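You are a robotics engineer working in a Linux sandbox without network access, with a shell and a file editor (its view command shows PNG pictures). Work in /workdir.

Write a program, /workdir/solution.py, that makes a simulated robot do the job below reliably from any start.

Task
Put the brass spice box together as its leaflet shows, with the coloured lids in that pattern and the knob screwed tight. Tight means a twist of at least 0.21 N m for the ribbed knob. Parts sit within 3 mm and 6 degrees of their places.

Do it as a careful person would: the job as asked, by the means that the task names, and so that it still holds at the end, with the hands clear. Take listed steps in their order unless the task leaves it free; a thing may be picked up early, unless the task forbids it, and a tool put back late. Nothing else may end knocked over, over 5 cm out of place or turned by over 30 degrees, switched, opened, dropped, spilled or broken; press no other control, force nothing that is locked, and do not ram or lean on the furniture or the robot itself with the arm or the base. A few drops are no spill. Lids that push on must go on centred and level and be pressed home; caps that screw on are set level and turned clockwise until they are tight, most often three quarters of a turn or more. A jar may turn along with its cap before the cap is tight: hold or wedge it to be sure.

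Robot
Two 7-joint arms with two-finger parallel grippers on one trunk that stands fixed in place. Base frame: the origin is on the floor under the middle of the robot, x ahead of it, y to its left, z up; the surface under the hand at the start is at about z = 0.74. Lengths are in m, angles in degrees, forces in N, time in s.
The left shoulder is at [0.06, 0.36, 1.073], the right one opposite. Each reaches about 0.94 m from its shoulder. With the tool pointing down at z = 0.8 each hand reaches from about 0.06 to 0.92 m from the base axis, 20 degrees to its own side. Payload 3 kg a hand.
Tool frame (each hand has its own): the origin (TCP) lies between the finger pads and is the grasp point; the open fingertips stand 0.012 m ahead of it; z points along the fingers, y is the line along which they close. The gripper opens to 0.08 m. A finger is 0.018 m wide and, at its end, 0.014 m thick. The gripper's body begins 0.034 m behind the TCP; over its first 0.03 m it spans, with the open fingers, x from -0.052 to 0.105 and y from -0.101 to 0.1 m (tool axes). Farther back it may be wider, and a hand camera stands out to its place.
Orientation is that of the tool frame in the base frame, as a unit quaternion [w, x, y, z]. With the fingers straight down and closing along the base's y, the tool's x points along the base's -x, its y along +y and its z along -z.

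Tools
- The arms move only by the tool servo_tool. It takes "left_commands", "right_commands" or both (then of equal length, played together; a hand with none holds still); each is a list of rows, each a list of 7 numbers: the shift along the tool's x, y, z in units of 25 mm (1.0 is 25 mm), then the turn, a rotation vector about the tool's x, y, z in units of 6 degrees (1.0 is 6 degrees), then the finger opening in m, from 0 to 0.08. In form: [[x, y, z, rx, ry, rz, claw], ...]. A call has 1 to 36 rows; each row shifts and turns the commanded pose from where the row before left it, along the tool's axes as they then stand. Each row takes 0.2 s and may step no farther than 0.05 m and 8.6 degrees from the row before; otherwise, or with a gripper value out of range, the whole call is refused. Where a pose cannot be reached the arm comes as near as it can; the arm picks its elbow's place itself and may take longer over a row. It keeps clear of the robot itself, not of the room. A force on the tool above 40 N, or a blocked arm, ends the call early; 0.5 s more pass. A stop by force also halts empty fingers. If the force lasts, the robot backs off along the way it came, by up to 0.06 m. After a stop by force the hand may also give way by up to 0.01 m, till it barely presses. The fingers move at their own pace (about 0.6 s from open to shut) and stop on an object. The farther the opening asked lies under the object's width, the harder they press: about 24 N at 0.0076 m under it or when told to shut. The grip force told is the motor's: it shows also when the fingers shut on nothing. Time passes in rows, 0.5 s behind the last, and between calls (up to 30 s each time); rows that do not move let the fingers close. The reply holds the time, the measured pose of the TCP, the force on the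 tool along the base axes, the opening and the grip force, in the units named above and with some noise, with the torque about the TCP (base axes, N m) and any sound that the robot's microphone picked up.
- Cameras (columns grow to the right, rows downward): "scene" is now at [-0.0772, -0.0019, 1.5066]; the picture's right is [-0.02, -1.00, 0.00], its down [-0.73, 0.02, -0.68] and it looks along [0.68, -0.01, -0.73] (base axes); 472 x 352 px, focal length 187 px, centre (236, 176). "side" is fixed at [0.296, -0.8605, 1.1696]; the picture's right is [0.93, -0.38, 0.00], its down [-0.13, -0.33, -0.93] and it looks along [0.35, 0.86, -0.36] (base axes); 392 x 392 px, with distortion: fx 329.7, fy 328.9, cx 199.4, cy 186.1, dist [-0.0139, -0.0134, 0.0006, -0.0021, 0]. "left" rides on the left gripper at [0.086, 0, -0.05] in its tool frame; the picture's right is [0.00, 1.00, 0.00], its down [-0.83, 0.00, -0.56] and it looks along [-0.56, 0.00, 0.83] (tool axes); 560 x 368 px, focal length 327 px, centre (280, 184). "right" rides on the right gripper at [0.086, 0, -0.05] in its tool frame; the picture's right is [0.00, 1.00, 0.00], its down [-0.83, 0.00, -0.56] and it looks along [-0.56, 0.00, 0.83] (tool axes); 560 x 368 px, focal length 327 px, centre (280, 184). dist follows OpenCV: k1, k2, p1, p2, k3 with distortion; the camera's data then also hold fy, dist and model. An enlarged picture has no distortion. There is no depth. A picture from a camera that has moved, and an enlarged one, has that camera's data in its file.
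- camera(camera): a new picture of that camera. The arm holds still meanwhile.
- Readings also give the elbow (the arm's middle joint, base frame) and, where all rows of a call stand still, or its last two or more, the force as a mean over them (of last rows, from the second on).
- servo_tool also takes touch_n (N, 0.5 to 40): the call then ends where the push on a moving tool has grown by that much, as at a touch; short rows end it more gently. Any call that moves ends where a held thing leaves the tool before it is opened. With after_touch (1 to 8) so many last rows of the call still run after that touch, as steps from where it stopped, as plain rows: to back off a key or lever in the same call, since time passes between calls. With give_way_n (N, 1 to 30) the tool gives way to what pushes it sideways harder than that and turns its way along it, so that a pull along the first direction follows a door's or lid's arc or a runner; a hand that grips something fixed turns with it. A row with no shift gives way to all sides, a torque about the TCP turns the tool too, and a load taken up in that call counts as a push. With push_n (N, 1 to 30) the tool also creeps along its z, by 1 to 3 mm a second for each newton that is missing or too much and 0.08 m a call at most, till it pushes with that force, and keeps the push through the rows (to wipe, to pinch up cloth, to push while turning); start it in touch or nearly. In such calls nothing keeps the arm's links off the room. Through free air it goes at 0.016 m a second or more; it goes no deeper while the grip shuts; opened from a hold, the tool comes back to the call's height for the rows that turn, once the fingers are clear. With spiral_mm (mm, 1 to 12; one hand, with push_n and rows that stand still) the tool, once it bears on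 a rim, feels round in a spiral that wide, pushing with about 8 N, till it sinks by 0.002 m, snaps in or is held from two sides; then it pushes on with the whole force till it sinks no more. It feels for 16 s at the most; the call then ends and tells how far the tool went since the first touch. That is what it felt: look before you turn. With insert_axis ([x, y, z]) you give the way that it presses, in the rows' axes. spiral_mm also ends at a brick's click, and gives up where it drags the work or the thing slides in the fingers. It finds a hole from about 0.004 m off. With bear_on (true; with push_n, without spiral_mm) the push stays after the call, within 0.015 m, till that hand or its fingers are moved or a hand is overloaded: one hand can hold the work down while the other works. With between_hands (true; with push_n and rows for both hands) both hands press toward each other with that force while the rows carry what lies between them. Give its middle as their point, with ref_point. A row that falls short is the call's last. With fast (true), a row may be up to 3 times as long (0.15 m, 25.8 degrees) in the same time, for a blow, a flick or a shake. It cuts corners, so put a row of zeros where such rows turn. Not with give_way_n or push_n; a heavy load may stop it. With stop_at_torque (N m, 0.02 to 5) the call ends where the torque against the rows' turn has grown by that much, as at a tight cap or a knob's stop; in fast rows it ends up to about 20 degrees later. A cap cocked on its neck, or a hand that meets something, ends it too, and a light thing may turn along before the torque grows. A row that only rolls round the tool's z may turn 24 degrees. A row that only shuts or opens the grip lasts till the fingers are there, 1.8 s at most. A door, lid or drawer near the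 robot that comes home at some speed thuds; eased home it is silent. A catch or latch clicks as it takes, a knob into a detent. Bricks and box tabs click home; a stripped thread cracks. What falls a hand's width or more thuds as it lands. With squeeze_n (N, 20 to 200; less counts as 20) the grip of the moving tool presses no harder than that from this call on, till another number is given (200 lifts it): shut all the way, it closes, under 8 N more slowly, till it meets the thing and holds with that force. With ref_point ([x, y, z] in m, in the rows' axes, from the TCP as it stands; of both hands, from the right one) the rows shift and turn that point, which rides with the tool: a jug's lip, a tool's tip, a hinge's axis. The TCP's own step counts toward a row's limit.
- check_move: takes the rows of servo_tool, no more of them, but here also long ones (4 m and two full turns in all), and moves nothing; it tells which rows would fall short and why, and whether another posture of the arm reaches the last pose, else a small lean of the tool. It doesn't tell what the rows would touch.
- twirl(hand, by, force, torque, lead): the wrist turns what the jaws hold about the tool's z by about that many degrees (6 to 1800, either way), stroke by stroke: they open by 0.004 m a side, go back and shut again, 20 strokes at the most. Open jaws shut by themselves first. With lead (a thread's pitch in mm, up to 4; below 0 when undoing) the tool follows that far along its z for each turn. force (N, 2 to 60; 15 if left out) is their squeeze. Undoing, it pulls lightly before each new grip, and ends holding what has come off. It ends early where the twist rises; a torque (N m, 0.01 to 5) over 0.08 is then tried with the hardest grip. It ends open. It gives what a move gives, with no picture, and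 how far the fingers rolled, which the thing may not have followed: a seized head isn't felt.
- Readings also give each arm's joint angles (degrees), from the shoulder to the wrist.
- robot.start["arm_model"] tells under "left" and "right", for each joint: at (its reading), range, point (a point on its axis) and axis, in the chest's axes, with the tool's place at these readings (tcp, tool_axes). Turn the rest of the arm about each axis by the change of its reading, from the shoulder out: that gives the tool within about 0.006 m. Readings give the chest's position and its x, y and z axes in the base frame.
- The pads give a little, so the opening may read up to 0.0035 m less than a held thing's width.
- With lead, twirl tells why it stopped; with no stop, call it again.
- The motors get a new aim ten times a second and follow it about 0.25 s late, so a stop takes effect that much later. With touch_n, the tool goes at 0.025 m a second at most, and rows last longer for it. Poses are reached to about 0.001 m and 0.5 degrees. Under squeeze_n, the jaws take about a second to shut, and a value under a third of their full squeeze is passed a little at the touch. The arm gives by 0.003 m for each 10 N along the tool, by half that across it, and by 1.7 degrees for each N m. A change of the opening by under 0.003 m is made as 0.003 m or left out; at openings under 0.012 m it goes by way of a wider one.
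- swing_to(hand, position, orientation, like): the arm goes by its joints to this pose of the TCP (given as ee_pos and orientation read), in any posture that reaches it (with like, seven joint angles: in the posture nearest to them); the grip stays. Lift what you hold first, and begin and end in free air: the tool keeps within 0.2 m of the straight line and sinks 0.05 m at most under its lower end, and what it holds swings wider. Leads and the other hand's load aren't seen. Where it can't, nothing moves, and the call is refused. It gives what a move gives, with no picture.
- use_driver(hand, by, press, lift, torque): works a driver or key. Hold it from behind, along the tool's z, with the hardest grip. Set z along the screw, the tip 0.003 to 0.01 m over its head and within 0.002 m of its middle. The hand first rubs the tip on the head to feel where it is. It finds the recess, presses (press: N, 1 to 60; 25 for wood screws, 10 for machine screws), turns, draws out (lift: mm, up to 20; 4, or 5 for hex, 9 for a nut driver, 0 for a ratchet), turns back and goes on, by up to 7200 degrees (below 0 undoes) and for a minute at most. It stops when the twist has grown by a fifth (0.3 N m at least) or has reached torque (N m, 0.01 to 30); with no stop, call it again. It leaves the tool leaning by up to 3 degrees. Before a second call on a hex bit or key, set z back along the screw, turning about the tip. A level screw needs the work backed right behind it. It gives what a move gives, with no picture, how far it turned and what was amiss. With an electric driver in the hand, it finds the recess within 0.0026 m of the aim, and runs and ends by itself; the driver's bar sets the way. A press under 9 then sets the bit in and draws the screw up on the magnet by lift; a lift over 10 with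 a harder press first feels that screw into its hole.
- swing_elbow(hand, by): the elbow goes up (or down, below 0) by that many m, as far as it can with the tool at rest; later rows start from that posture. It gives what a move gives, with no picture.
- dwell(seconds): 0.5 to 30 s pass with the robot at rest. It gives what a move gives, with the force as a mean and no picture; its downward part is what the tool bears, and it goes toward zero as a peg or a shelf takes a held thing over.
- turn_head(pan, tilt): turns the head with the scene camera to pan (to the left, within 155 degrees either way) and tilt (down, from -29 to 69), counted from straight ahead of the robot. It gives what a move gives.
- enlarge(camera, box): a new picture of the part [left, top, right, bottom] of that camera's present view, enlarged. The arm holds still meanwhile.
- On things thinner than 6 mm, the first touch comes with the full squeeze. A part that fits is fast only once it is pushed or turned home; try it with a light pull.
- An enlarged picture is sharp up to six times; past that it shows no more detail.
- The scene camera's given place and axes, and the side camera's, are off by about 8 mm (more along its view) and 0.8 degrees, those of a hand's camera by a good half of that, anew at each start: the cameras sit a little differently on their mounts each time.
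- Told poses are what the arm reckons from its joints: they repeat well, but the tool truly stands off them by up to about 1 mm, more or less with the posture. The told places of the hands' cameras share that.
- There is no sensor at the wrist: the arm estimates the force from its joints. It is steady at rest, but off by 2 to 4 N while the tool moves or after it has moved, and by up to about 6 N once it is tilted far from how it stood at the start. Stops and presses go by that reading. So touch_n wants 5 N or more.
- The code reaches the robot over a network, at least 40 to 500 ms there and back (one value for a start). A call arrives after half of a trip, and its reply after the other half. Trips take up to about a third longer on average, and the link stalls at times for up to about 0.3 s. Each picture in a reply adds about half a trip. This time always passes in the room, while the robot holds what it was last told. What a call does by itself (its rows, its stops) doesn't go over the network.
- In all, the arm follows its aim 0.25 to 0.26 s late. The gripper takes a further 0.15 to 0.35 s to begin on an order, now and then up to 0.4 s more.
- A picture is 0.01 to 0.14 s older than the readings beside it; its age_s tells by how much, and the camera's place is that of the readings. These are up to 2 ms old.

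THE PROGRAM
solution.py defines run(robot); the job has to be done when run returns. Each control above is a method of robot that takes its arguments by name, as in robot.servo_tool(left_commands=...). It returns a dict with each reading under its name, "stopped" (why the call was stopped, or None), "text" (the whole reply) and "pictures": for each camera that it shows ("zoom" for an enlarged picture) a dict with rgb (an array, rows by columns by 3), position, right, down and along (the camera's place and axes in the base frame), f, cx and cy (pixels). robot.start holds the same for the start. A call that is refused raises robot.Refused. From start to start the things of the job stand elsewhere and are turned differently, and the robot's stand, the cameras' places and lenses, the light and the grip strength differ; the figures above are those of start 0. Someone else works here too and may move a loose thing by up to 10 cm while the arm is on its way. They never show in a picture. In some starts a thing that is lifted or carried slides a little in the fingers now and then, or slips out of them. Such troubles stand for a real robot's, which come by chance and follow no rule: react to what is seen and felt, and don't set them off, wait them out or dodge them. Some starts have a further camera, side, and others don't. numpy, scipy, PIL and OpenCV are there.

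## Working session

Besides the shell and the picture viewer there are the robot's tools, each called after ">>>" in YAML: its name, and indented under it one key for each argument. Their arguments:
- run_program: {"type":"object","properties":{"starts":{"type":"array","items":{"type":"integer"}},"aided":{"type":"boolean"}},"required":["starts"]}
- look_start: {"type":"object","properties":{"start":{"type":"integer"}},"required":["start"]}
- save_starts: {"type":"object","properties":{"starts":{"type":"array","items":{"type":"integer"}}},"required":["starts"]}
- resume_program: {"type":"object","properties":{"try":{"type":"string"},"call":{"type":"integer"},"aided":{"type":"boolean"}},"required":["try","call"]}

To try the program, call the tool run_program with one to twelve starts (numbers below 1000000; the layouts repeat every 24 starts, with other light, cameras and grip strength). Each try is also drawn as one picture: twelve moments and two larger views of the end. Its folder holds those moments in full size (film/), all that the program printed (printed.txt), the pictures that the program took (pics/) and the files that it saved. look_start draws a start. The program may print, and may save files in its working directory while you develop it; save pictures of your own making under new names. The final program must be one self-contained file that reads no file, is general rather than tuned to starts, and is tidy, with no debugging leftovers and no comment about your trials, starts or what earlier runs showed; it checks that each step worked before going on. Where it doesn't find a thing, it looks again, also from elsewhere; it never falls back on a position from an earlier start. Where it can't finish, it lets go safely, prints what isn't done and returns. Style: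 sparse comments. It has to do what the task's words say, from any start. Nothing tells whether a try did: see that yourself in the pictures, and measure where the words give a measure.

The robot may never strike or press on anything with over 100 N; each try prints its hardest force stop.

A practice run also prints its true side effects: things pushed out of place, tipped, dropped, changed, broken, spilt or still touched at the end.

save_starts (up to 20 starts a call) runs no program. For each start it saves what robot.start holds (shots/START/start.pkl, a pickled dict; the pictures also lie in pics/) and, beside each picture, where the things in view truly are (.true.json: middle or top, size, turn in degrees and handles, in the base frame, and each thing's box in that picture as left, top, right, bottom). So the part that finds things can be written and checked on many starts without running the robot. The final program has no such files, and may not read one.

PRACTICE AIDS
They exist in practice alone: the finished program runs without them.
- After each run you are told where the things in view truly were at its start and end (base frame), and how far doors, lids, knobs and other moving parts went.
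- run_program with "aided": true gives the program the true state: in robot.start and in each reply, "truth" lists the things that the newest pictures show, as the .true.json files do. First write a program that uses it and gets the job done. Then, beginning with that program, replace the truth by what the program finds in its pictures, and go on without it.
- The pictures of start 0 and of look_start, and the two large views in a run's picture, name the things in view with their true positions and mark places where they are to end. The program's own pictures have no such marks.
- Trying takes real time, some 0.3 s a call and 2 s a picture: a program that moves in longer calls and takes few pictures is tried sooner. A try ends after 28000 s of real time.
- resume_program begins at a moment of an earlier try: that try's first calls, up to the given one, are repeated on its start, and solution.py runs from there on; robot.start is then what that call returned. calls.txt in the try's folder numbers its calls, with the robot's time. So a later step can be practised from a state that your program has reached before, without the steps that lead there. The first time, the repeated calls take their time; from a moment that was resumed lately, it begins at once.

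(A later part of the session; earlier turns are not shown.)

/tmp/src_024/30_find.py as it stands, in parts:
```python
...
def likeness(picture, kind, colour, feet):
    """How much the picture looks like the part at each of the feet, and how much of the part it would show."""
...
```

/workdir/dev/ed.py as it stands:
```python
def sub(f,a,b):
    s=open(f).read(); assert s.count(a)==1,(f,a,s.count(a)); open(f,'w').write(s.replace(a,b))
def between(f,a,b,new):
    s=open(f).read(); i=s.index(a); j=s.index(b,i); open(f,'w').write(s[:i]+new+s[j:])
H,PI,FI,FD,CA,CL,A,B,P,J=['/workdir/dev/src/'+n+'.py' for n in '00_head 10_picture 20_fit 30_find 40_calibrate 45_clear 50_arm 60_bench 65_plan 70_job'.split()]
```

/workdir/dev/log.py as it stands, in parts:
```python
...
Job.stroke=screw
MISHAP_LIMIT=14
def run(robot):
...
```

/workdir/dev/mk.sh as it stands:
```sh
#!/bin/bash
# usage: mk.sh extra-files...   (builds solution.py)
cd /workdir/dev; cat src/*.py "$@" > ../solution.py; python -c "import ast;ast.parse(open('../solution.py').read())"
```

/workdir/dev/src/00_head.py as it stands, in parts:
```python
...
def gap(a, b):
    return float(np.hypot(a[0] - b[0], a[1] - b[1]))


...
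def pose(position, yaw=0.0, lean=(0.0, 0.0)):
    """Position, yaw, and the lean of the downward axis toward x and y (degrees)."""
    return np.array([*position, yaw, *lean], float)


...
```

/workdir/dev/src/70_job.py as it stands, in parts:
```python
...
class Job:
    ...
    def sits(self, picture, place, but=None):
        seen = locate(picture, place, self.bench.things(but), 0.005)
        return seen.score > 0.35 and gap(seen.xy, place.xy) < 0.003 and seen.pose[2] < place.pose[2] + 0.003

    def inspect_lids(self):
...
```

```bash
cd /workdir/dev; python - <<'E'
from ed import *
sub(J,'''        return seen.score > 0.35 and gap(seen.xy, place.xy) < 0.003 and seen.pose[2] < place.pose[2] + 0.003
''','''        coloured = place.colour == "brass" or likeness(picture, place.kind, place.colour, seen.pose[None, :3])[0] > 0.45
        return coloured and seen.score > 0.35 and gap(seen.xy, place.xy) < 0.003 and seen.pose[2] < place.pose[2] + 0.003
''')
sub('log.py',"MISHAP_LIMIT=14","MISHAP_LIMIT=10")
E
./mk.sh log.py; cp -r src /tmp/src_026; cat rep.py
```

```text
import sys,re,glob
tag=sys.argv[1]
for d in sorted(glob.glob(f'/workdir/runs/{tag}_start*'),key=lambda d:int(d.split('start')[-1])):
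    try: ls=open(d+'/log.txt').read().split('\n')
    except: print(d,'no log'); continue
    ev=[]; o=[]
    for a,b in zip(ls,ls[1:]):
        if 'stop_at_torque' in a and ' tz ' in b:
            g=lambda l:(float(re.search(r'tz (\S+)',l)[1]),float(re.search(r'\(\S+ \S+ \S+ (\S+)',l)[1]))
            (t1,y1),(t2,y2)=g(a),g(b); o.append(f"{(t1-t2)*100:.0f}"+('' if a.endswith('None') else '!'))
    pr=[l.split(' ')[0][1:]+':'+l.split('as ',1)[-1][:48].replace('the ','') for l in ls if 'PRINT' in l]
    end=[l for l in ls if 'END' in l]
    print(d.split('start')[-1],end[0][:90] if end else 'NOEND','TB' if any('Traceback' in l for l in ls) else '','| tw',len(o),' '.join(o[-6:]),'|','; '.join(pr))
```

>>> run_program:
  starts: [54,58,64,67,68,69,48,49,50,51,52,53]
  aided: true

```text
start 54: the program ran to its end; ended at 791 s after 623 calls; force stops 0; side effects: none; picture: runs/026_start54/film.png
truly, at the start (base frame, m): round spice tin middle [0.448, 0.015, 0.755], turned -85.0 degrees; spice cup middle [0.563, -0.149, 0.757], turned -11.0 degrees; spice cup middle [0.6, -0.07, 0.757], turned 101.0 degrees; spice cup middle [0.924, -0.262, 0.757], turned 53.0 degrees; spice cup middle [0.416, -0.297, 0.757], turned -141.0 degrees; spice cup middle [0.602, -0.253, 0.757], turned 95.0 degrees; spice cup middle [0.523, -0.328, 0.757], turned 118.0 degrees; spice cup middle [0.693, -0.051, 0.757], turned 78.0 degrees; white cup lid middle [0.646, 0.037, 0.75], turned 173.0 degrees; red cup lid middle [0.729, -0.146, 0.75], turned 79.0 degrees; green cup lid middle [0.668, -0.336, 0.75], turned -103.0 degrees; blue cup lid middle [0.764, 0.113, 0.75], turned 24.0 degrees; red cup lid middle [0.842, -0.356, 0.75], turned 172.0 degrees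; green cup lid middle [0.496, -0.137, 0.75], turned 70.0 degrees; blue cup lid middle [0.506, -0.242, 0.75], turned 39.0 degrees; glazed cover middle [0.616, 0.242, 0.773], turned -89.0 degrees
truly, at the end (base frame, m): round spice tin middle [0.448, 0.014, 0.755], turned -85.0 degrees; spice cup middle [0.499, -0.009, 0.761], turned 99.0 degrees; spice cup middle [0.443, 0.071, 0.761], turned 145.0 degrees; spice cup middle [0.402, -0.019, 0.761], turned -132.0 degrees; spice cup middle [0.448, 0.014, 0.761], turned -92.0 degrees; spice cup middle [0.493, 0.047, 0.761], turned 112.0 degrees; spice cup middle [0.453, -0.041, 0.761], turned 144.0 degrees; spice cup middle [0.397, 0.038, 0.761], turned -174.0 degrees; white cup lid middle [0.448, 0.013, 0.782], turned 145.0 degrees; red cup lid middle [0.453, -0.041, 0.782], turned 115.0 degrees; green cup lid middle [0.397, 0.038, 0.782], turned -3.0 degrees; blue cup lid middle [0.402, -0.019, 0.782], turned -35.0 degrees; red cup lid middle [0.443, 0.071, 0.782], turned -125.0 degrees; green cup lid middle [0.499, -0.008, 0.782], turned 96.0 degrees; blue cup lid middle [0.493, 0.047, 0.782], turned 82.0 degrees; glazed cover middle [0.449, 0.014, 0.795], turned -141.0 degrees

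start 58: the program ran to its end; ended at 879 s after 690 calls; force stops 0; side effects: none; picture: runs/026_start58/film.png
truly, at the start (base frame, m): round spice tin middle [0.474, -0.005, 0.755], turned 117.0 degrees; spice cup middle [0.661, 0.037, 0.757], turned 21.0 degrees; spice cup middle [0.505, -0.183, 0.757], turned -13.0 degrees; spice cup middle [0.532, -0.276, 0.757], turned 96.0 degrees; spice cup middle [0.665, -0.118, 0.757], turned -123.0 degrees; spice cup middle [0.427, -0.228, 0.757], turned 111.0 degrees; spice cup middle [0.616, -0.291, 0.757], turned 175.0 degrees; spice cup middle [0.692, -0.036, 0.757], turned 34.0 degrees; white cup lid middle [0.749, -0.311, 0.75], turned 146.0 degrees; red cup lid middle [0.591, -0.196, 0.75], turned 73.0 degrees; green cup lid middle [0.756, -0.194, 0.75], turned 168.0 degrees; blue cup lid middle [0.736, 0.136, 0.75], turned 138.0 degrees; red cup lid middle [0.735, 0.048, 0.75], turned 133.0 degrees; green cup lid middle [0.929, -0.253, 0.75], turned -39.0 degrees; blue cup lid middle [0.845, -0.254, 0.75], turned 164.0 degrees; glazed cover middle [0.501, 0.291, 0.773], turned -88.0 degrees
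truly, at the end (base frame, m): round spice tin middle [0.474, -0.005, 0.755], turned 117.0 degrees; spice cup middle [0.419, -0.002, 0.761], turned -81.0 degrees; spice cup middle [0.5, -0.055, 0.761], turned 30.0 degrees; spice cup middle [0.53, -0.007, 0.761], turned -152.0 degrees; spice cup middle [0.448, 0.046, 0.761], turned -49.0 degrees; spice cup middle [0.474, -0.005, 0.761], turned 148.0 degrees; spice cup middle [0.504, 0.042, 0.761], turned -145.0 degrees; spice cup middle [0.443, -0.052, 0.761], turned 30.0 degrees; white cup lid middle [0.474, -0.004, 0.782], turned -160.0 degrees; red cup lid middle [0.5, -0.054, 0.782], turned 105.0 degrees; green cup lid middle [0.53, -0.007, 0.782], turned -154.0 degrees; blue cup lid middle [0.504, 0.041, 0.782], turned 106.0 degrees; red cup lid middle [0.448, 0.045, 0.782], turned 103.0 degrees; green cup lid middle [0.419, -0.002, 0.782], turned 14.0 degrees; blue cup lid middle [0.444, -0.052, 0.782], turned -147.0 degrees; glazed cover middle [0.474, -0.006, 0.795], turned 16.0 degrees

start 64: the program ran to its end; ended at 807 s after 629 calls; force stops 0; side effects: none; picture: runs/026_start64/film.png
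truly, at the start (base frame, m): round spice tin middle [0.607, 0.1, 0.755], turned -90.0 degrees; spice cup middle [0.564, -0.099, 0.757], turned 92.0 degrees; spice cup middle [0.416, 0.061, 0.757], turned 55.0 degrees; spice cup middle [0.468, -0.042, 0.757], turned -147.0 degrees; spice cup middle [0.551, -0.185, 0.757], turned 24.0 degrees; spice cup middle [0.476, -0.193, 0.757], turned 105.0 degrees; spice cup middle [0.781, -0.232, 0.757], turned -20.0 degrees; spice cup middle [0.643, -0.138, 0.757], turned -148.0 degrees; white cup lid middle [0.761, 0.195, 0.75], turned 66.0 degrees; red cup lid middle [0.336, -0.044, 0.75], turned -74.0 degrees; green cup lid middle [0.898, -0.172, 0.75], turned -104.0 degrees; blue cup lid middle [0.796, 0.362, 0.75], turned 101.0 degrees; red cup lid middle [0.674, -0.242, 0.75], turned 115.0 degrees; green cup lid middle [0.695, -0.067, 0.75], turned -97.0 degrees; blue cup lid middle [0.547, -0.265, 0.75], turned 45.0 degrees; glazed cover middle [0.585, 0.316, 0.773], turned -86.0 degrees
truly, at the end (base frame, m): round spice tin middle [0.607, 0.1, 0.755], turned -90.0 degrees; spice cup middle [0.607, 0.156, 0.761], turned 132.0 degrees; spice cup middle [0.606, 0.044, 0.761], turned 51.0 degrees; spice cup middle [0.655, 0.071, 0.761], turned -59.0 degrees; spice cup middle [0.655, 0.128, 0.761], turned 24.0 degrees; spice cup middle [0.606, 0.1, 0.761], turned 138.0 degrees; spice cup middle [0.558, 0.073, 0.761], turned 150.0 degrees; spice cup middle [0.559, 0.128, 0.761], turned -39.0 degrees; white cup lid middle [0.606, 0.1, 0.782], turned 32.0 degrees; red cup lid middle [0.606, 0.044, 0.782], turned -71.0 degrees; green cup lid middle [0.56, 0.129, 0.782], turned -62.0 degrees; blue cup lid middle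 [0.557, 0.072, 0.782], turned 56.0 degrees; red cup lid middle [0.607, 0.157, 0.782], turned -100.0 degrees; green cup lid middle [0.655, 0.071, 0.782], turned -71.0 degrees; blue cup lid middle [0.655, 0.128, 0.782], turned -174.0 degrees; glazed cover middle [0.608, 0.099, 0.795], turned 165.0 degrees

start 67: the program ran to its end; ended at 908 s after 608 calls; force stops 0; side effects: none; picture: runs/026_start67/film.png
truly, at the start (base frame, m): round spice tin middle [0.535, 0.06, 0.755], turned 89.0 degrees; spice cup middle [0.503, -0.132, 0.757], turned 83.0 degrees; spice cup middle [0.669, -0.101, 0.757], turned 98.0 degrees; spice cup middle [0.469, -0.237, 0.757], turned 19.0 degrees; spice cup middle [0.935, -0.271, 0.757], turned 1.0 degrees; spice cup middle [0.369, -0.283, 0.757], turned -155.0 degrees; spice cup middle [0.585, -0.098, 0.757], turned 34.0 degrees; spice cup middle [0.692, 0.106, 0.757], turned -144.0 degrees; white cup lid middle [0.692, 0.003, 0.75], turned 120.0 degrees; red cup lid middle [0.735, -0.084, 0.75], turned 161.0 degrees; green cup lid middle [0.785, -0.25, 0.75], turned 137.0 degrees; blue cup lid middle [0.76, 0.056, 0.75], turned -89.0 degrees; red cup lid middle [0.682, -0.186, 0.75], turned 33.0 degrees; green cup lid middle [0.692, -0.279, 0.75], turned -173.0 degrees; blue cup lid middle [0.568, -0.273, 0.75], turned -71.0 degrees; glazed cover middle [0.544, 0.286, 0.773], turned -96.0 degrees
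truly, at the end (base frame, m): round spice tin middle [0.535, 0.059, 0.755], turned 89.0 degrees; spice cup middle [0.583, 0.031, 0.761], turned -178.0 degrees; spice cup middle [0.536, 0.116, 0.761], turned 139.0 degrees; spice cup middle [0.534, 0.003, 0.761], turned 55.0 degrees; spice cup middle [0.487, 0.032, 0.761], turned 157.0 degrees; spice cup middle [0.535, 0.06, 0.761], turned -112.0 degrees; spice cup middle [0.584, 0.087, 0.761], turned 28.0 degrees; spice cup middle [0.486, 0.088, 0.761], turned -115.0 degrees; white cup lid middle [0.535, 0.06, 0.782], turned 102.0 degrees; red cup lid middle [0.536, 0.116, 0.782], turned -161.0 degrees; green cup lid middle [0.486, 0.088, 0.782], turned -171.0 degrees; blue cup lid middle [0.487, 0.032, 0.782], turned -133.0 degrees; red cup lid middle [0.535, 0.003, 0.782], turned 71.0 degrees; green cup lid middle [0.583, 0.031, 0.782], turned -135.0 degrees; blue cup lid middle [0.584, 0.087, 0.782], turned -25.0 degrees; glazed cover middle [0.535, 0.059, 0.795], turned -144.0 degrees

start 68: the program ran to its end; ended at 1045 s after 663 calls; force stops 0; side effects: none; picture: runs/026_start68/film.png
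truly, at the start (base frame, m): round spice tin middle [0.59, 0.003, 0.755], turned -92.0 degrees; spice cup middle [0.415, -0.046, 0.757], turned 162.0 degrees; spice cup middle [0.417, -0.27, 0.757], turned -43.0 degrees; spice cup middle [0.402, -0.366, 0.757], turned 138.0 degrees; spice cup middle [0.412, -0.147, 0.757], turned 51.0 degrees; spice cup middle [0.848, -0.353, 0.757], turned 171.0 degrees; spice cup middle [0.927, -0.226, 0.757], turned 95.0 degrees; spice cup middle [0.484, -0.33, 0.757], turned -89.0 degrees; white cup lid middle [0.654, -0.158, 0.75], turned 27.0 degrees; red cup lid middle [0.717, -0.239, 0.75], turned -130.0 degrees; green cup lid middle [0.692, -0.347, 0.75], turned 112.0 degrees; blue cup lid middle [0.779, -0.066, 0.75], turned 113.0 degrees; red cup lid middle [0.859, -0.289, 0.75], turned 76.0 degrees; green cup lid middle [0.565, -0.236, 0.75], turned 140.0 degrees; blue cup lid middle [0.769, -0.168, 0.75], turned -18.0 degrees; glazed cover middle [0.646, 0.242, 0.773], turned -87.0 degrees
truly, at the end (base frame, m): round spice tin middle [0.59, 0.003, 0.755], turned -92.0 degrees; spice cup middle [0.592, 0.059, 0.761], turned -172.0 degrees; spice cup middle [0.588, -0.054, 0.761], turned -12.0 degrees; spice cup middle [0.59, 0.002, 0.761], turned -171.0 degrees; spice cup middle [0.637, -0.028, 0.761], turned 157.0 degrees; spice cup middle [0.542, 0.032, 0.761], turned -67.0 degrees; spice cup middle [0.54, -0.024, 0.761], turned -112.0 degrees; spice cup middle [0.64, 0.029, 0.761], turned -103.0 degrees; white cup lid middle [0.59, 0.002, 0.782], turned 58.0 degrees; red cup lid middle [0.588, -0.055, 0.782], turned -96.0 degrees; green cup lid middle [0.543, 0.032, 0.782], turned 135.0 degrees; blue cup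 lid middle [0.54, -0.024, 0.782], turned 164.0 degrees; red cup lid middle [0.592, 0.059, 0.782], turned 121.0 degrees; green cup lid middle [0.638, -0.027, 0.782], turned 171.0 degrees; blue cup lid middle [0.64, 0.029, 0.782], turned 16.0 degrees; glazed cover middle [0.591, 0.002, 0.795], turned -126.0 degrees

start 69: the program ran to its end; ended at 977 s after 606 calls; force stops 0; side effects: none; picture: runs/026_start69/film.png
truly, at the start (base frame, m): round spice tin middle [0.511, -0.108, 0.755], turned -178.0 degrees; spice cup middle [0.431, -0.258, 0.757], turned 96.0 degrees; spice cup middle [0.466, -0.389, 0.757], turned -23.0 degrees; spice cup middle [0.691, -0.41, 0.757], turned 60.0 degrees; spice cup middle [0.541, -0.32, 0.757], turned -66.0 degrees; spice cup middle [0.734, -0.297, 0.757], turned -160.0 degrees; spice cup middle [0.594, -0.423, 0.757], turned 94.0 degrees; spice cup middle [0.575, -0.249, 0.757], turned 168.0 degrees; white cup lid middle [0.677, 0.114, 0.75], turned -141.0 degrees; red cup lid middle [0.854, -0.321, 0.75], turned 135.0 degrees; green cup lid middle [0.9, -0.4, 0.75], turned -178.0 degrees; blue cup lid middle [0.782, -0.136, 0.75], turned -176.0 degrees; red cup lid middle [0.763, -0.396, 0.75], turned 70.0 degrees; green cup lid middle [0.682, -0.148, 0.75], turned -107.0 degrees; blue cup lid middle [0.654, -0.244, 0.75], turned 68.0 degrees; glazed cover middle [0.525, 0.128, 0.773], turned -93.0 degrees
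truly, at the end (base frame, m): round spice tin middle [0.51, -0.108, 0.755], turned -179.0 degrees; spice cup middle [0.51, -0.108, 0.761], turned 124.0 degrees; spice cup middle [0.483, -0.157, 0.761], turned 37.0 degrees; spice cup middle [0.481, -0.059, 0.761], turned 128.0 degrees; spice cup middle [0.54, -0.155, 0.761], turned 27.0 degrees; spice cup middle [0.454, -0.109, 0.761], turned -12.0 degrees; spice cup middle [0.537, -0.059, 0.761], turned -108.0 degrees; spice cup middle [0.566, -0.106, 0.761], turned 147.0 degrees; white cup lid middle [0.51, -0.109, 0.782], turned 179.0 degrees; red cup lid middle [0.538, -0.059, 0.782], turned 178.0 degrees; green cup lid middle [0.481, -0.059, 0.782], turned 118.0 degrees; blue cup lid middle [0.454, -0.109, 0.782], turned -124.0 degrees; red cup lid middle [0.483, -0.157, 0.782], turned 114.0 degrees; green cup lid middle [0.54, -0.155, 0.782], turned -88.0 degrees; blue cup lid middle [0.566, -0.106, 0.782], turned 98.0 degrees; glazed cover middle [0.51, -0.108, 0.795], turned -139.0 degrees

start 48: the program ran to its end; ended at 652 s after 519 calls; force stops 0; side effects: none; picture: runs/026_start48/film.png
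truly, at the start (base frame, m): round spice tin middle [0.485, -0.001, 0.755], turned 14.0 degrees; spice cup middle [0.741, 0.031, 0.757], turned -170.0 degrees; spice cup middle [0.546, -0.264, 0.757], turned 83.0 degrees; spice cup middle [0.611, -0.266, 0.757], turned 71.0 degrees; spice cup middle [0.602, -0.175, 0.757], turned 74.0 degrees; spice cup middle [0.637, -0.343, 0.757], turned 154.0 degrees; spice cup middle [0.376, -0.217, 0.757], turned 130.0 degrees; spice cup middle [0.815, -0.278, 0.757], turned 46.0 degrees; white cup lid middle [0.653, 0.027, 0.75], turned 79.0 degrees; red cup lid middle [0.396, -0.301, 0.75], turned -120.0 degrees; green cup lid middle [0.759, -0.072, 0.75], turned 61.0 degrees; blue cup lid middle [0.717, -0.259, 0.75], turned 178.0 degrees; red cup lid middle [0.942, -0.275, 0.75], turned -29.0 degrees; green cup lid middle [0.765, -0.349, 0.75], turned -14.0 degrees; blue cup lid middle [0.676, -0.058, 0.75], turned -164.0 degrees; glazed cover middle [0.598, 0.251, 0.773], turned -89.0 degrees
truly, at the end (base frame, m): round spice tin middle [0.485, -0.001, 0.755], turned 14.0 degrees; spice cup middle [0.447, 0.04, 0.761], turned -154.0 degrees; spice cup middle [0.47, -0.054, 0.761], turned 124.0 degrees; spice cup middle [0.524, -0.041, 0.761], turned 178.0 degrees; spice cup middle [0.54, 0.013, 0.761], turned 59.0 degrees; spice cup middle [0.501, 0.054, 0.761], turned -180.0 degrees; spice cup middle [0.485, -0.001, 0.761], turned 161.0 degrees; spice cup middle [0.431, -0.015, 0.761], turned -155.0 degrees; white cup lid middle [0.485, -0.002, 0.782], turned 52.0 degrees; red cup lid middle [0.47, -0.054, 0.782], turned -78.0 degrees; green cup lid middle [0.759, -0.072, 0.75], turned 61.0 degrees; blue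 cup lid middle [0.54, 0.013, 0.782], turned -138.0 degrees; red cup lid middle [0.942, -0.275, 0.75], turned -29.0 degrees; green cup lid middle [0.524, -0.041, 0.782], turned 34.0 degrees; blue cup lid middle [0.676, -0.058, 0.75], turned -164.0 degrees; glazed cover middle [0.598, 0.251, 0.773], turned -89.0 degrees

start 49: the program ran to its end; ended at 970 s after 791 calls; force stops 0; side effects: none; picture: runs/026_start49/film.png
truly, at the start (base frame, m): round spice tin middle [0.465, -0.033, 0.755], turned 3.0 degrees; spice cup middle [0.547, -0.19, 0.757], turned 11.0 degrees; spice cup middle [0.633, -0.175, 0.757], turned 171.0 degrees; spice cup middle [0.713, -0.38, 0.757], turned -117.0 degrees; spice cup middle [0.68, -0.239, 0.757], turned -89.0 degrees; spice cup middle [0.383, -0.194, 0.757], turned 161.0 degrees; spice cup middle [0.357, -0.299, 0.757], turned 8.0 degrees; spice cup middle [0.862, -0.303, 0.757], turned 6.0 degrees; white cup lid middle [0.744, -0.185, 0.75], turned 78.0 degrees; red cup lid middle [0.534, -0.315, 0.75], turned 133.0 degrees; green cup lid middle [0.754, -0.257, 0.75], turned 125.0 degrees; blue cup lid middle [0.75, -0.08, 0.75], turned 10.0 degrees; red cup lid middle [0.816, -0.407, 0.75], turned 69.0 degrees; green cup lid middle [0.614, -0.357, 0.75], turned 42.0 degrees; blue cup lid middle [0.67, -0.04, 0.75], turned 13.0 degrees; glazed cover middle [0.595, 0.197, 0.773], turned -86.0 degrees
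truly, at the end (base frame, m): round spice tin middle [0.466, -0.033, 0.755], turned 2.0 degrees; spice cup middle [0.496, -0.081, 0.761], turned 94.0 degrees; spice cup middle [0.521, -0.032, 0.761], turned 148.0 degrees; spice cup middle [0.436, 0.014, 0.761], turned -30.0 degrees; spice cup middle [0.492, 0.016, 0.761], turned -49.0 degrees; spice cup middle [0.465, -0.034, 0.761], turned -173.0 degrees; spice cup middle [0.439, -0.083, 0.761], turned 85.0 degrees; spice cup middle [0.41, -0.036, 0.761], turned 146.0 degrees; white cup lid middle [0.465, -0.034, 0.782], turned 117.0 degrees; red cup lid middle [0.439, -0.083, 0.782], turned 178.0 degrees; green cup lid middle [0.436, 0.014, 0.782], turned 176.0 degrees; blue cup lid middle [0.411, -0.036, 0.782], turned 45.0 degrees; red cup lid middle [0.492, 0.016, 0.782], turned 144.0 degrees; green cup lid middle [0.496, -0.082, 0.782], turned 89.0 degrees; blue cup lid middle [0.521, -0.032, 0.782], turned 36.0 degrees; glazed cover middle [0.466, -0.033, 0.795], turned 177.0 degrees

start 50: the program ran to its end; ended at 868 s after 614 calls; force stops 0; side effects: none; picture: runs/026_start50/film.png
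truly, at the start (base frame, m): round spice tin middle [0.607, 0.1, 0.755], turned -90.0 degrees; spice cup middle [0.465, -0.032, 0.757], turned 80.0 degrees; spice cup middle [0.642, -0.077, 0.757], turned -115.0 degrees; spice cup middle [0.579, -0.23, 0.757], turned 91.0 degrees; spice cup middle [0.671, -0.249, 0.757], turned -140.0 degrees; spice cup middle [0.44, -0.2, 0.757], turned 147.0 degrees; spice cup middle [0.463, -0.277, 0.757], turned 53.0 degrees; spice cup middle [0.335, 0.002, 0.757], turned 99.0 degrees; white cup lid middle [0.751, 0.204, 0.75], turned -22.0 degrees; red cup lid middle [0.638, -0.165, 0.75], turned -117.0 degrees; green cup lid middle [0.772, 0.015, 0.75], turned 8.0 degrees; blue cup lid middle [0.443, 0.063, 0.75], turned 39.0 degrees; red cup lid middle [0.755, -0.122, 0.75], turned -76.0 degrees; green cup lid middle [0.779, -0.224, 0.75], turned -124.0 degrees; blue cup lid middle [0.741, -0.054, 0.75], turned -102.0 degrees; glazed cover middle [0.632, 0.346, 0.773], turned -89.0 degrees
truly, at the end (base frame, m): round spice tin middle [0.607, 0.1, 0.755], turned -90.0 degrees; spice cup middle [0.655, 0.128, 0.761], turned 61.0 degrees; spice cup middle [0.558, 0.072, 0.761], turned 41.0 degrees; spice cup middle [0.607, 0.156, 0.761], turned 144.0 degrees; spice cup middle [0.558, 0.128, 0.761], turned -43.0 degrees; spice cup middle [0.606, 0.1, 0.761], turned -180.0 degrees; spice cup middle [0.607, 0.044, 0.761], turned 131.0 degrees; spice cup middle [0.656, 0.072, 0.761], turned 160.0 degrees; white cup lid middle [0.606, 0.1, 0.782], turned -50.0 degrees; red cup lid middle [0.607, 0.044, 0.782], turned -83.0 degrees; green cup lid middle [0.559, 0.129, 0.782], turned 39.0 degrees; blue cup lid middle [0.655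, 0.128, 0.782], turned 40.0 degrees; red cup lid middle [0.608, 0.156, 0.782], turned -29.0 degrees; green cup lid middle [0.655, 0.073, 0.782], turned -84.0 degrees; blue cup lid middle [0.558, 0.073, 0.782], turned -70.0 degrees; glazed cover middle [0.607, 0.1, 0.795], turned -133.0 degrees

start 51: the program ran to its end; ended at 878 s after 620 calls; force stops 0; side effects: none; picture: runs/026_start51/film.png
truly, at the start (base frame, m): round spice tin middle [0.569, 0.053, 0.755], turned -97.0 degrees; spice cup middle [0.402, -0.315, 0.757], turned 99.0 degrees; spice cup middle [0.739, -0.079, 0.757], turned -46.0 degrees; spice cup middle [0.531, -0.213, 0.757], turned -103.0 degrees; spice cup middle [0.439, -0.131, 0.757], turned -123.0 degrees; spice cup middle [0.699, -0.243, 0.757], turned -167.0 degrees; spice cup middle [0.349, -0.214, 0.757], turned -110.0 degrees; spice cup middle [0.849, -0.229, 0.757], turned 49.0 degrees; white cup lid middle [0.684, -0.176, 0.75], turned 7.0 degrees; red cup lid middle [0.612, -0.135, 0.75], turned 115.0 degrees; green cup lid middle [0.75, -0.153, 0.75], turned -170.0 degrees; blue cup lid middle [0.742, 0.014, 0.75], turned -98.0 degrees; red cup lid middle [0.873, -0.319, 0.75], turned -157.0 degrees; green cup lid middle [0.798, -0.307, 0.75], turned -9.0 degrees; blue cup lid middle [0.561, -0.282, 0.75], turned 76.0 degrees; glazed cover middle [0.577, 0.291, 0.773], turned -85.0 degrees
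truly, at the end (base frame, m): round spice tin middle [0.568, 0.053, 0.755], turned -97.0 degrees; spice cup middle [0.561, -0.003, 0.761], turned 142.0 degrees; spice cup middle [0.523, 0.086, 0.761], turned 56.0 degrees; spice cup middle [0.619, 0.075, 0.761], turned -107.0 degrees; spice cup middle [0.613, 0.019, 0.761], turned -34.0 degrees; spice cup middle [0.575, 0.108, 0.761], turned -116.0 degrees; spice cup middle [0.568, 0.053, 0.761], turned -83.0 degrees; spice cup middle [0.517, 0.03, 0.761], turned -149.0 degrees; white cup lid middle [0.568, 0.053, 0.782], turned 45.0 degrees; red cup lid middle [0.561, -0.003, 0.782], turned 143.0 degrees; green cup lid middle [0.613, 0.018, 0.782], turned -137.0 degrees; blue cup lid middle [0.517, 0.03, 0.782], turned -123.0 degrees; red cup lid middle [0.574, 0.108, 0.782], turned -80.0 degrees; green cup lid middle [0.523, 0.086, 0.782], turned 59.0 degrees; blue cup lid middle [0.619, 0.075, 0.782], turned 112.0 degrees; glazed cover middle [0.567, 0.052, 0.795], turned -125.0 degrees

start 52: the program ran to its end; ended at 1046 s after 668 calls; force stops 0; side effects: none; picture: runs/026_start52/film.png
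truly, at the start (base frame, m): round spice tin middle [0.657, 0.05, 0.755], turned -90.0 degrees; spice cup middle [0.661, -0.136, 0.757], turned -4.0 degrees; spice cup middle [0.591, -0.228, 0.757], turned -59.0 degrees; spice cup middle [0.587, -0.307, 0.757], turned 38.0 degrees; spice cup middle [0.454, -0.203, 0.757], turned -120.0 degrees; spice cup middle [0.591, -0.131, 0.757], turned 113.0 degrees; spice cup middle [0.518, -0.304, 0.757], turned 5.0 degrees; spice cup middle [0.733, -0.137, 0.757], turned -21.0 degrees; white cup lid middle [0.799, -0.046, 0.75], turned 114.0 degrees; red cup lid middle [0.476, -0.05, 0.75], turned -163.0 degrees; green cup lid middle [0.662, -0.288, 0.75], turned 9.0 degrees; blue cup lid middle [0.801, 0.07, 0.75], turned -62.0 degrees; red cup lid middle [0.878, -0.24, 0.75], turned 53.0 degrees; green cup lid middle [0.734, -0.31, 0.75], turned 20.0 degrees; blue cup lid middle [0.751, -0.237, 0.75], turned 32.0 degrees; glazed cover middle [0.622, 0.28, 0.773], turned -79.0 degrees
truly, at the end (base frame, m): round spice tin middle [0.657, 0.05, 0.755], turned -90.0 degrees; spice cup middle [0.609, 0.078, 0.761], turned 104.0 degrees; spice cup middle [0.706, 0.078, 0.761], turned -53.0 degrees; spice cup middle [0.706, 0.022, 0.761], turned 128.0 degrees; spice cup middle [0.657, 0.05, 0.761], turned -92.0 degrees; spice cup middle [0.658, 0.106, 0.761], turned 158.0 degrees; spice cup middle [0.658, -0.006, 0.761], turned 74.0 degrees; spice cup middle [0.609, 0.022, 0.761], turned 140.0 degrees; white cup lid middle [0.658, 0.05, 0.782], turned 141.0 degrees; red cup lid middle [0.658, -0.006, 0.782], turned -154.0 degrees; green cup lid middle [0.706, 0.022, 0.782], turned 55.0 degrees; blue cup lid middle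 [0.609, 0.022, 0.782], turned -34.0 degrees; red cup lid middle [0.658, 0.106, 0.782], turned 96.0 degrees; green cup lid middle [0.61, 0.078, 0.782], turned 39.0 degrees; blue cup lid middle [0.706, 0.078, 0.782], turned 71.0 degrees; glazed cover middle [0.657, 0.049, 0.795], turned 175.0 degrees

start 53: the program ran to its end; ended at 588 s after 410 calls; force stops 0; side effects: none; picture: runs/026_start53/film.png
truly, at the start (base frame, m): round spice tin middle [0.58, 0.009, 0.755], turned -83.0 degrees; spice cup middle [0.417, -0.061, 0.757], turned 146.0 degrees; spice cup middle [0.693, -0.145, 0.757], turned -171.0 degrees; spice cup middle [0.53, -0.264, 0.757], turned -19.0 degrees; spice cup middle [0.741, -0.053, 0.757], turned -73.0 degrees; spice cup middle [0.722, -0.261, 0.757], turned 126.0 degrees; spice cup middle [0.555, -0.351, 0.757], turned 85.0 degrees; spice cup middle [0.645, -0.276, 0.757], turned 102.0 degrees; white cup lid middle [0.909, -0.257, 0.75], turned -85.0 degrees; red cup lid middle [0.375, -0.24, 0.75], turned 159.0 degrees; green cup lid middle [0.552, -0.184, 0.75], turned -15.0 degrees; blue cup lid middle [0.76, 0.069, 0.75], turned 52.0 degrees; red cup lid middle [0.83, -0.276, 0.75], turned 24.0 degrees; green cup lid middle [0.667, -0.349, 0.75], turned -34.0 degrees; blue cup lid middle [0.761, -0.17, 0.75], turned 105.0 degrees; glazed cover middle [0.607, 0.245, 0.773], turned -90.0 degrees
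truly, at the end (base frame, m): round spice tin middle [0.58, 0.009, 0.755], turned -83.0 degrees; spice cup middle [0.58, 0.008, 0.761], turned 157.0 degrees; spice cup middle [0.572, 0.064, 0.761], turned -115.0 degrees; spice cup middle [0.586, -0.047, 0.761], turned 16.0 degrees; spice cup middle [0.536, -0.026, 0.761], turned 88.0 degrees; spice cup middle [0.528, 0.029, 0.761], turned -108.0 degrees; spice cup middle [0.631, -0.012, 0.761], turned 21.0 degrees; spice cup middle [0.624, 0.043, 0.761], turned 115.0 degrees; white cup lid middle [0.909, -0.257, 0.75], turned -85.0 degrees; red cup lid middle [0.375, -0.24, 0.75], turned 159.0 degrees; green cup lid middle [0.552, -0.184, 0.75], turned -15.0 degrees; blue cup lid middle [0.76, 0.069, 0.75], turned 52.0 degrees; red cup lid middle [0.83, -0.276, 0.75], turned 24.0 degrees; green cup lid middle [0.667, -0.349, 0.75], turned -34.0 degrees; blue cup lid middle [0.761, -0.17, 0.75], turned 105.0 degrees; glazed cover middle [0.607, 0.245, 0.773], turned -90.0 degrees
```

```bash
cd /workdir; python dev/rep.py 026 | cut -c1-520; grep -h "PICK\|PRINT\|SETDOWN" runs/026_start48/log.txt | tail -22 | cut -c1-170 | head -12; grep -h "PICK\|PRINT\|SETDOWN" runs/026_start53/log.txt | tail -16 | cut -c1-170 | head -8
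```

```text
48 [519 652s] END todo ['red lid', 'green lid', 'blue lid', 'cover', 'orange washer', 'knob']  | tw 0  | 316:no red lid can be taken.; 341:no red lid can be taken.; 363:no red lid can be taken.; 385:no red lid can be taken.; 407:no red lid can be taken.; 429:no red lid can be taken.; 451:no red lid can be taken.; 473:no red lid can be taken.; 495:no red lid can be taken.; 517:no red lid can be taken.; 519:[519 652s] PRINT Not done: fitting red lid, gree
49 [791 970s] END todo [] tight True cpu 67  | tw 16 -4 -12 24 15 6! 27 | 57:right arm fell short: stopped in row 2 (righ; 533:knob is not where it was seen.; 564:knob is not where it was seen.; 791:[791 970s] PRINT The spice box is put together a
50 [614 868s] END todo [] tight True cpu 48  | tw 15 -2 5 5 7! -15! 12! | 614:[614 868s] PRINT The spice box is put together a
51 [620 878s] END todo [] tight True cpu 51  | tw 15 5 4 9 11! -8! -1! | 620:[620 878s] PRINT The spice box is put together a
52 [668 1046s] END todo [] tight True cpu 54  | tw 15 0 -2 -7 -13! -4! -1! | 668:[668 1046s] PRINT The spice box is put together 
53 [410 588s] END todo ['white lid', 'red lid', 'green lid', 'blue lid', 'red lid', 'green li  | tw 0  | 208:no white lid can be taken.; 232:no white lid can be taken.; 254:no white lid can be taken.; 276:no white lid can be taken.; 298:no white lid can be taken.; 320:no white lid can be taken.; 342:no white lid can be taken.; 364:no white lid can be taken.; 386:no white lid can be taken.; 408:no white lid can be taken.; 410:[410 588s] PRINT Not done: fitting white lid, re
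54 [623 791s] END todo [] tight True cpu 50  | tw 15 0 3 -3 -21! -20! 3! | 623:[623 791s] PRINT The spice box is put together a
58 [690 879s] END todo [] tight True cpu 59  | tw 16 1 -4 -17! 11 -19! -13! | 56:cup is not where it was seen.; 145:cup slipped out of fingers.; 690:[690 879s] PRINT The spice box is put together a
64 [629 807s] END todo [] tight True cpu 49  | tw 15 -3 -1 -2 -14! -13! 21! | 629:[629 807s] PRINT The spice box is put together a
67 [608 908s] END todo [] tight True cpu 48  | tw 15 -7 -1 14 -24! -16! -19! | 608:[608 908s] PRINT The spice box is put together a
68 [663 1045s] END todo [] tight True cpu 59  | tw 15 2 6 0 -1! -3! -2! | 104:cup is not where it was seen.; 663:[663 1045s] PRINT The spice box is put together 
69 [606 977s] END todo [] tight True cpu 50  | tw 15 2 2 4 -4! 17! 3! | 606:[606 977s] PRINT The spice box is put together a
[52 73s] PICK right cup (0.3760 -0.2200 0.7400 0.0 0.0 0.0) n39 (0.3760 -0.2200 0.7730 54.9 0.0 0.0) room 30 
[74 114s] PICK right cup (0.5470 -0.2650 0.7400 0.0 0.0 0.0) n39 (0.5470 -0.2650 0.7730 42.0 0.0 0.0) room 19 
[97 140s] PICK right cup (0.6130 -0.2650 0.7400 0.0 0.0 0.0) n39 (0.6130 -0.2650 0.7730 40.7 0.0 0.0) room 20 
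[122 170s] PICK right cup (0.6010 -0.1750 0.7400 0.0 0.0 0.0) n39 (0.6010 -0.1750 0.7730 49.9 0.0 0.0) room 30 
[144 196s] PICK right cup (0.6400 -0.3430 0.7400 0.0 0.0 0.0) n40 (0.6400 -0.3430 0.7730 62.7 0.0 0.0) room 15 
[162 220s] PICK left cup (0.7390 0.0320 0.7400 0.0 0.0 0.0) n39 (0.7390 0.0320 0.7730 -54.8 0.0 0.0) room 26 
[189 254s] PICK right cup (0.8170 -0.2770 0.7400 0.0 0.0 0.0) n22 (0.8202 -0.2746 0.7730 37.3 0.0 0.0) room 13 
[216 289s] PICK left white lid (0.6520 0.0290 0.7400 0.0 0.0 0.0) n39 (0.6520 0.0290 0.7640 -58.2 0.0 0.0) room 20 
[244 326s] PICK right red lid (0.3970 -0.3010 0.7400 0.0 0.0 0.0) n39 (0.3970 -0.3010 0.7640 40.9 0.0 0.0) room 30 
[267 354s] PICK right green lid (0.7660 -0.3490 0.7400 0.0 0.0 0.0) n21 (0.7660 -0.3490 0.7640 31.9 0.0 0.0) room 15 
[291 382s] PICK right blue lid (0.7180 -0.2590 0.7400 0.0 0.0 0.0) n39 (0.7180 -0.2590 0.7640 39.7 0.0 0.0) room 30 
[316 410s] PRINT Looking again, as no red lid can be taken.
[93 147s] PICK right cup (0.5530 -0.3520 0.7400 0.0 0.0 0.0) n39 (0.5530 -0.3520 0.7730 61.9 0.0 0.0) room 10 
[116 177s] PICK right cup (0.6460 -0.2770 0.7400 0.0 0.0 0.0) n39 (0.6460 -0.2770 0.7730 39.1 0.0 0.0) room 16 
[137 206s] PICK right cup (0.6940 -0.1450 0.7400 0.0 0.0 0.0) n39 (0.6940 -0.1450 0.7730 49.7 0.0 0.0) room 15 
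[160 236s] PICK right cup (0.7240 -0.2620 0.7400 0.0 0.0 0.0) n39 (0.7240 -0.2620 0.7730 39.4 0.0 0.0) room 30 
[183 268s] PICK right cup (0.7420 -0.0520 0.7400 0.0 0.0 0.0) n40 (0.7443 -0.0487 0.7730 55.3 0.0 0.0) room 21 
[208 305s] PRINT Looking again, as no white lid can be taken.
[232 342s] PRINT Looking again, as no white lid can be taken.
[254 372s] PRINT Looking again, as no white lid can be taken.
```

```bash
cd /workdir/dev; grep -h SURVEY ../runs/026_start48/log.txt | tail -1 | cut -c1-500;  grep -h SURVEY ../runs/026_start53/log.txt | tail -1 | cut -c1-600; grep -c "check:" ../runs/026_start{48,53}/log.txt; grep -h "stage" ../runs/0{1[5-9],2[0-6]}_*/log.txt | cut -c1-150 | sed 's/\[[0-9 ]*s\] PICK //' | sort -u -k2,5 | head -30; grep -n "row 2" -B4 -A2 ../runs/026_start49/log.txt | head -12 | cut -c1-260; grep -n "knob is not" -B3 ../runs/026_start49/log.txt | cut -c1-200
```

```text
[517 646s] SURVEY posts 220 boards [([0.81, -0.21], [0.83, 0.21]), ([0.82, -0.87], [0.81, -0.55])] cover [0.598 0.254] 0.93; knob [0.748 0.179] 0.99; green lid [ 0.76 -0.07] 0.96; blue lid [ 0.676 -0.058] 0.91; red lid [ 0.943 -0.274] 0.87; orange washer [0.769 0.269] 0.80 MISSING Counter()
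[408 580s] SURVEY posts 215 boards [([0.82, -0.21], [0.84, 0.22]), ([0.81, -0.86], [0.81, -0.55])] cover [0.604 0.248] 0.91; knob [0.754 0.215] 1.00; green lid [ 0.67  -0.349] 0.98; red lid [ 0.376 -0.241] 0.97; green lid [ 0.553 -0.184] 0.95; white lid [ 0.91  -0.256] 0.95; red lid [ 0.832 -0.277] 0.91; blue lid [0.76  0.068] 0.85; blue lid [ 0.763 -0.172] 0.82; orange washer [0.817 0.257] 0.79 MISSING Counter()
../runs/026_start48/log.txt:0
../runs/026_start53/log.txt:0
left blue lid (0.8020 0.0710 0.7400 0.0 0.0 0.0) n99 (0.8032 0.0699 0.7651 -40.3 6.1 -5.2) room 11 stage 0.000
right blue lid (0.8440 -0.2540 0.7400 0.0 0.0 0.0) n231 (0.8453 -0.2530 0.7651 37.7 6.3 4.9) room 30 stage
right blue lid (0.8440 -0.2570 0.7400 0.0 0.0 0.0) n225 (0.8453 -0.2560 0.7651 37.5 6.3 4.9) room 30 stage 0.000
right blue lid (0.8470 -0.2530 0.7400 0.0 0.0 0.0) n125 (0.8483 -0.2520 0.7651 37.7 6.3 4.9) room 30 stage 0.000
right cup (0.7120 -0.4790 0.7400 0.0 0.0 0.0) n1 (0.7182 -0.4888 0.7741 40.2 -6.1 -5.2) room 2 stage 0.011
right cup (0.8410 -0.0740 0.7400 0.0 0.0 0.0) n104 (0.8429 -0.0724 0.7750 40.3 12.2 10.3) room 13 stage
right cup (0.8440 -0.0830 0.7400 0.0 0.0 0.0) n115 (0.8459 -0.0814 0.7750 39.6 12.3 10.2) room 21 stage 0.000
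right cup (0.8530 -0.2270 0.7400 0.0 0.0 0.0) n117 (0.8542 -0.2259 0.7741 40.5 6.1 5.2) room 30 stage
right cup (0.8530 -0.2290 0.7400 0.0 0.0 0.0) n191 (0.8543 -0.2280 0.7741 39.4 6.2 5.1) room 30 stage 0.000
right cup (0.8530 -0.3550 0.7400 0.0 0.0 0.0) n229 (0.8544 -0.3542 0.7741 30.4 6.9 4.0) room 13 stage 0.000
right cup (0.8620 -0.3040 0.7400 0.0 0.0 0.0) n108 (0.8634 -0.3031 0.7741 34.0 6.6 4.5) room 30 stage 0.000
right cup (0.8650 -0.2290 0.7400 0.0 0.0 0.0) n148 (0.8666 -0.2285 0.7741 18.7 7.6 2.6) room 19 stage 0.000
right cup (0.8650 -0.3020 0.7400 0.0 0.0 0.0) n89 (0.8663 -0.3011 0.7741 35.1 6.5 4.6) room 30 stage
right cup (0.8650 -0.3040 0.7400 0.0 0.0 0.0) n165 (0.8664 -0.3031 0.7741 34.0 6.6 4.5) room 30 stage 0.000
right cup (0.9250 -0.2590 0.7400 0.0 0.0 0.0) n37 (0.9237 -0.2590 0.7759 182.0 32.0 1.1) room 10 stage 0.000
right cup (0.9250 -0.2600 0.7400 0.0 0.0 0.0) n52 (0.9238 -0.2603 0.7759 191.6 31.3 6.4) room 10 stage 0.000
right cup (0.9280 -0.2270 0.7400 0.0 0.0 0.0) n34 (0.9250 -0.2278 0.7760 195.5 38.5 10.7) room 7 stage 0.000
right cup (0.9310 -0.2260 0.7400 0.0 0.0 0.0) n7 (0.9280 -0.2268 0.7760 195.6 38.5 10.7) room 2 stage 0.000
right cup (0.9340 -0.2710 0.7400 0.0 0.0 0.0) n14 (0.9309 -0.2708 0.7760 176.0 39.9 -2.8) room 15 stage 0.000
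right cup (0.9370 -0.2720 0.7400 0.0 0.0 0.0) n65 (0.9339 -0.2716 0.7760 171.7 39.6 -5.8) room 13 stage 0.000
left green lid (0.7720 0.0140 0.7400 0.0 0.0 0.0) n117 (0.7733 0.0130 0.7651 -38.1 6.3 -4.9) room 11 stage 0.000
left green lid (0.7720 0.0160 0.7400 0.0 0.0 0.0) n152 (0.7733 0.0150 0.7651 -38.0 6.3 -4.9) room 11 stage 0.000
left green lid (0.7750 0.0160 0.7400 0.0 0.0 0.0) n150 (0.7763 0.0150 0.7651 -37.9 6.3 -4.9) room 10 stage
right green lid (0.8980 -0.1720 0.7400 0.0 0.0 0.0) n2 (0.8885 -0.1630 0.7666 49.1 15.7 18.2) room 5 stage -0.013
right green lid (0.8980 -0.1730 0.7400 0.0 0.0 0.0) n19 (0.8953 -0.1781 0.7665 -118.3 24.6 45.8) room 11 stage 0.000
right green lid (0.9010 -0.3980 0.7400 0.0 0.0 0.0) n131 (0.9016 -0.3978 0.7666 22.9 22.1 9.3) room 25 stage 0.000
right green lid (0.9010 -0.4000 0.7400 0.0 0.0 0.0) n61 (0.9016 -0.3998 0.7666 22.8 22.1 9.3) room 25 stage 0.000
right green lid (0.9280 -0.2540 0.7400 0.0 0.0 0.0) n7 (0.9245 -0.2586 0.7665 -127.0 31.3 41.5) room 10 stage 0.000
right green lid (0.9310 -0.2530 0.7400 0.0 0.0 0.0) n7 (0.9301 -0.2665 0.7670 189.7 39.4 6.7) room 7 stage -0.013
right green lid (0.9310 -0.2540 0.7400 0.0 0.0 0.0) n5 (0.9275 -0.2586 0.7665 -127.1 31.3 41.5) room 10 stage
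2-[52 70s] CAL right [2.4 2.3 2.6] [0.06 0.32 0.08] (0.4660 -0.0337 0.7400 -117.6 0.0 0.0) 0.57 T[err 1.0 -0.7 dz 0.0 tilt 0]
3-[52 70s] SURVEY posts 190 boards [([0.84, -0.23], [0.81, 0.21]), ([0.81, -0.86], [0.81, -0.6])] cover [0.592 0.2  ] 0.92; red lid [ 0.535 -0.316] 1.00; cup [ 0.358 -0.301] 1.00; green lid [ 0.757 -0.256] 1.00; cup [ 0.634 -0.175] 0.99; knob [ 0.664 -0.109] 0
4-[52 70s] PICK right cup (0.3580 -0.3010 0.7400 0.0 0.0 0.0) n39 (0.3580 -0.3010 0.7730 42.2 0.0 0.0) room 30 
5-[56 89s]   locate cup (0.3590 -0.2996 0.7399 0.0 0.0 0.0) moved [ 1.   1.4 -0.1] score 0.81 like 0.96 T[err 2.0 -0.6 dz -0.1 tilt 0]
6:[57 91s]     r {} (0.3576 -0.3010 0.8144 41.9 -0.2 -0.1) F [1.2, 0.5, 0.1] tz 0.07 op 0.0569 | stopped in row 2 (right hand): the arm was blocked (arm near the robot's body); the comman
7:[57 91s] PRINT Looking again, as the right arm fell short: stopped in row 2 (right hand): the arm was blocked (arm near the robot's body); the commanded pose is now the measured one.
8-[81 113s]   locate tin (0.4654 -0.0335 0.7412 -117.8 0.0 0.0) moved [-0.7  0.3  1.2] score 0.76 like 1.00 T[err 0.4 -0.5 dz 1.2 tilt 0]
9-[81 113s] SURVEY posts 201 boards [([0.84, -0.23], [0.81, 0.21]), ([0.81, -0.86], [0.81, -0.6])] cover [0.592 0.194] 0.92; knob [ 0.664 -0.109] 1.00; cup [ 0.358 -0.301] 0.99; cup [ 0.862 -0.304] 0.98; cup [ 0.715 -0.382] 0.98; cup [ 0.682 -0.238] 0.98; cup 
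--
135-[290 311s]   held cup d [-0.1  0.1  0. ] [-0.   0.2] score 0.89 T[err 1.7 -0.7 dz -0.1 tilt 0]
136-[294 317s]   held cup d [0.2 0.1 0.8] [-0.1 -0.3] score 0.89 T[err -0.4 0.5 dz -1.1 tilt 0]
137-[294 317s]   locate tin (0.4649 -0.0333 0.7395 -117.8 0.0 0.0) moved [-0.7 -0.2 -0.5] score 0.52 like 0.54 T[err -0.1 -0.3 dz -0.5 tilt 0]
255-[527 580s]   locate orange washer (0.4660 -0.0333 0.8120 0.0 0.0 0.0) moved [ 0.3  0.2 -1.2] score 0.71 like 0.88 
256-[527 580s] PICK right knob (0.6640 -0.1090 0.7400 0.0 0.0 0.0) n39 (0.6640 -0.1090 0.7630 53.6 0.0 0.0) room 11 
257-[533 588s]   locate knob (0.6723 -0.1172 0.7400 0.0 0.0 0.0) moved [ 8.3 -8.2  0. ] score 0.00 like 0.00 
258:[533 588s] PRINT Looking again, as the knob is not where it was seen.
--
260-[558 613s] SURVEY posts 192 boards [([0.84, -0.23], [0.81, 0.21]), ([0.81, -0.86], [0.81, -0.6])] knob [ 0.736 -0.067] 0.82 MISSING Counter()
261-[558 613s] PICK right knob (0.7360 -0.0670 0.7400 0.0 0.0 0.0) n39 (0.7360 -0.0670 0.7630 54.4 0.0 0.0) room 27 
262-[564 622s]   locate knob (0.7356 -0.0656 0.7382 0.0 0.0 0.0) moved [-0.4  1.4 -1.8] score 0.40 like 0.96 
263:[564 622s] PRINT Looking again, as the knob is not where it was seen.
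```

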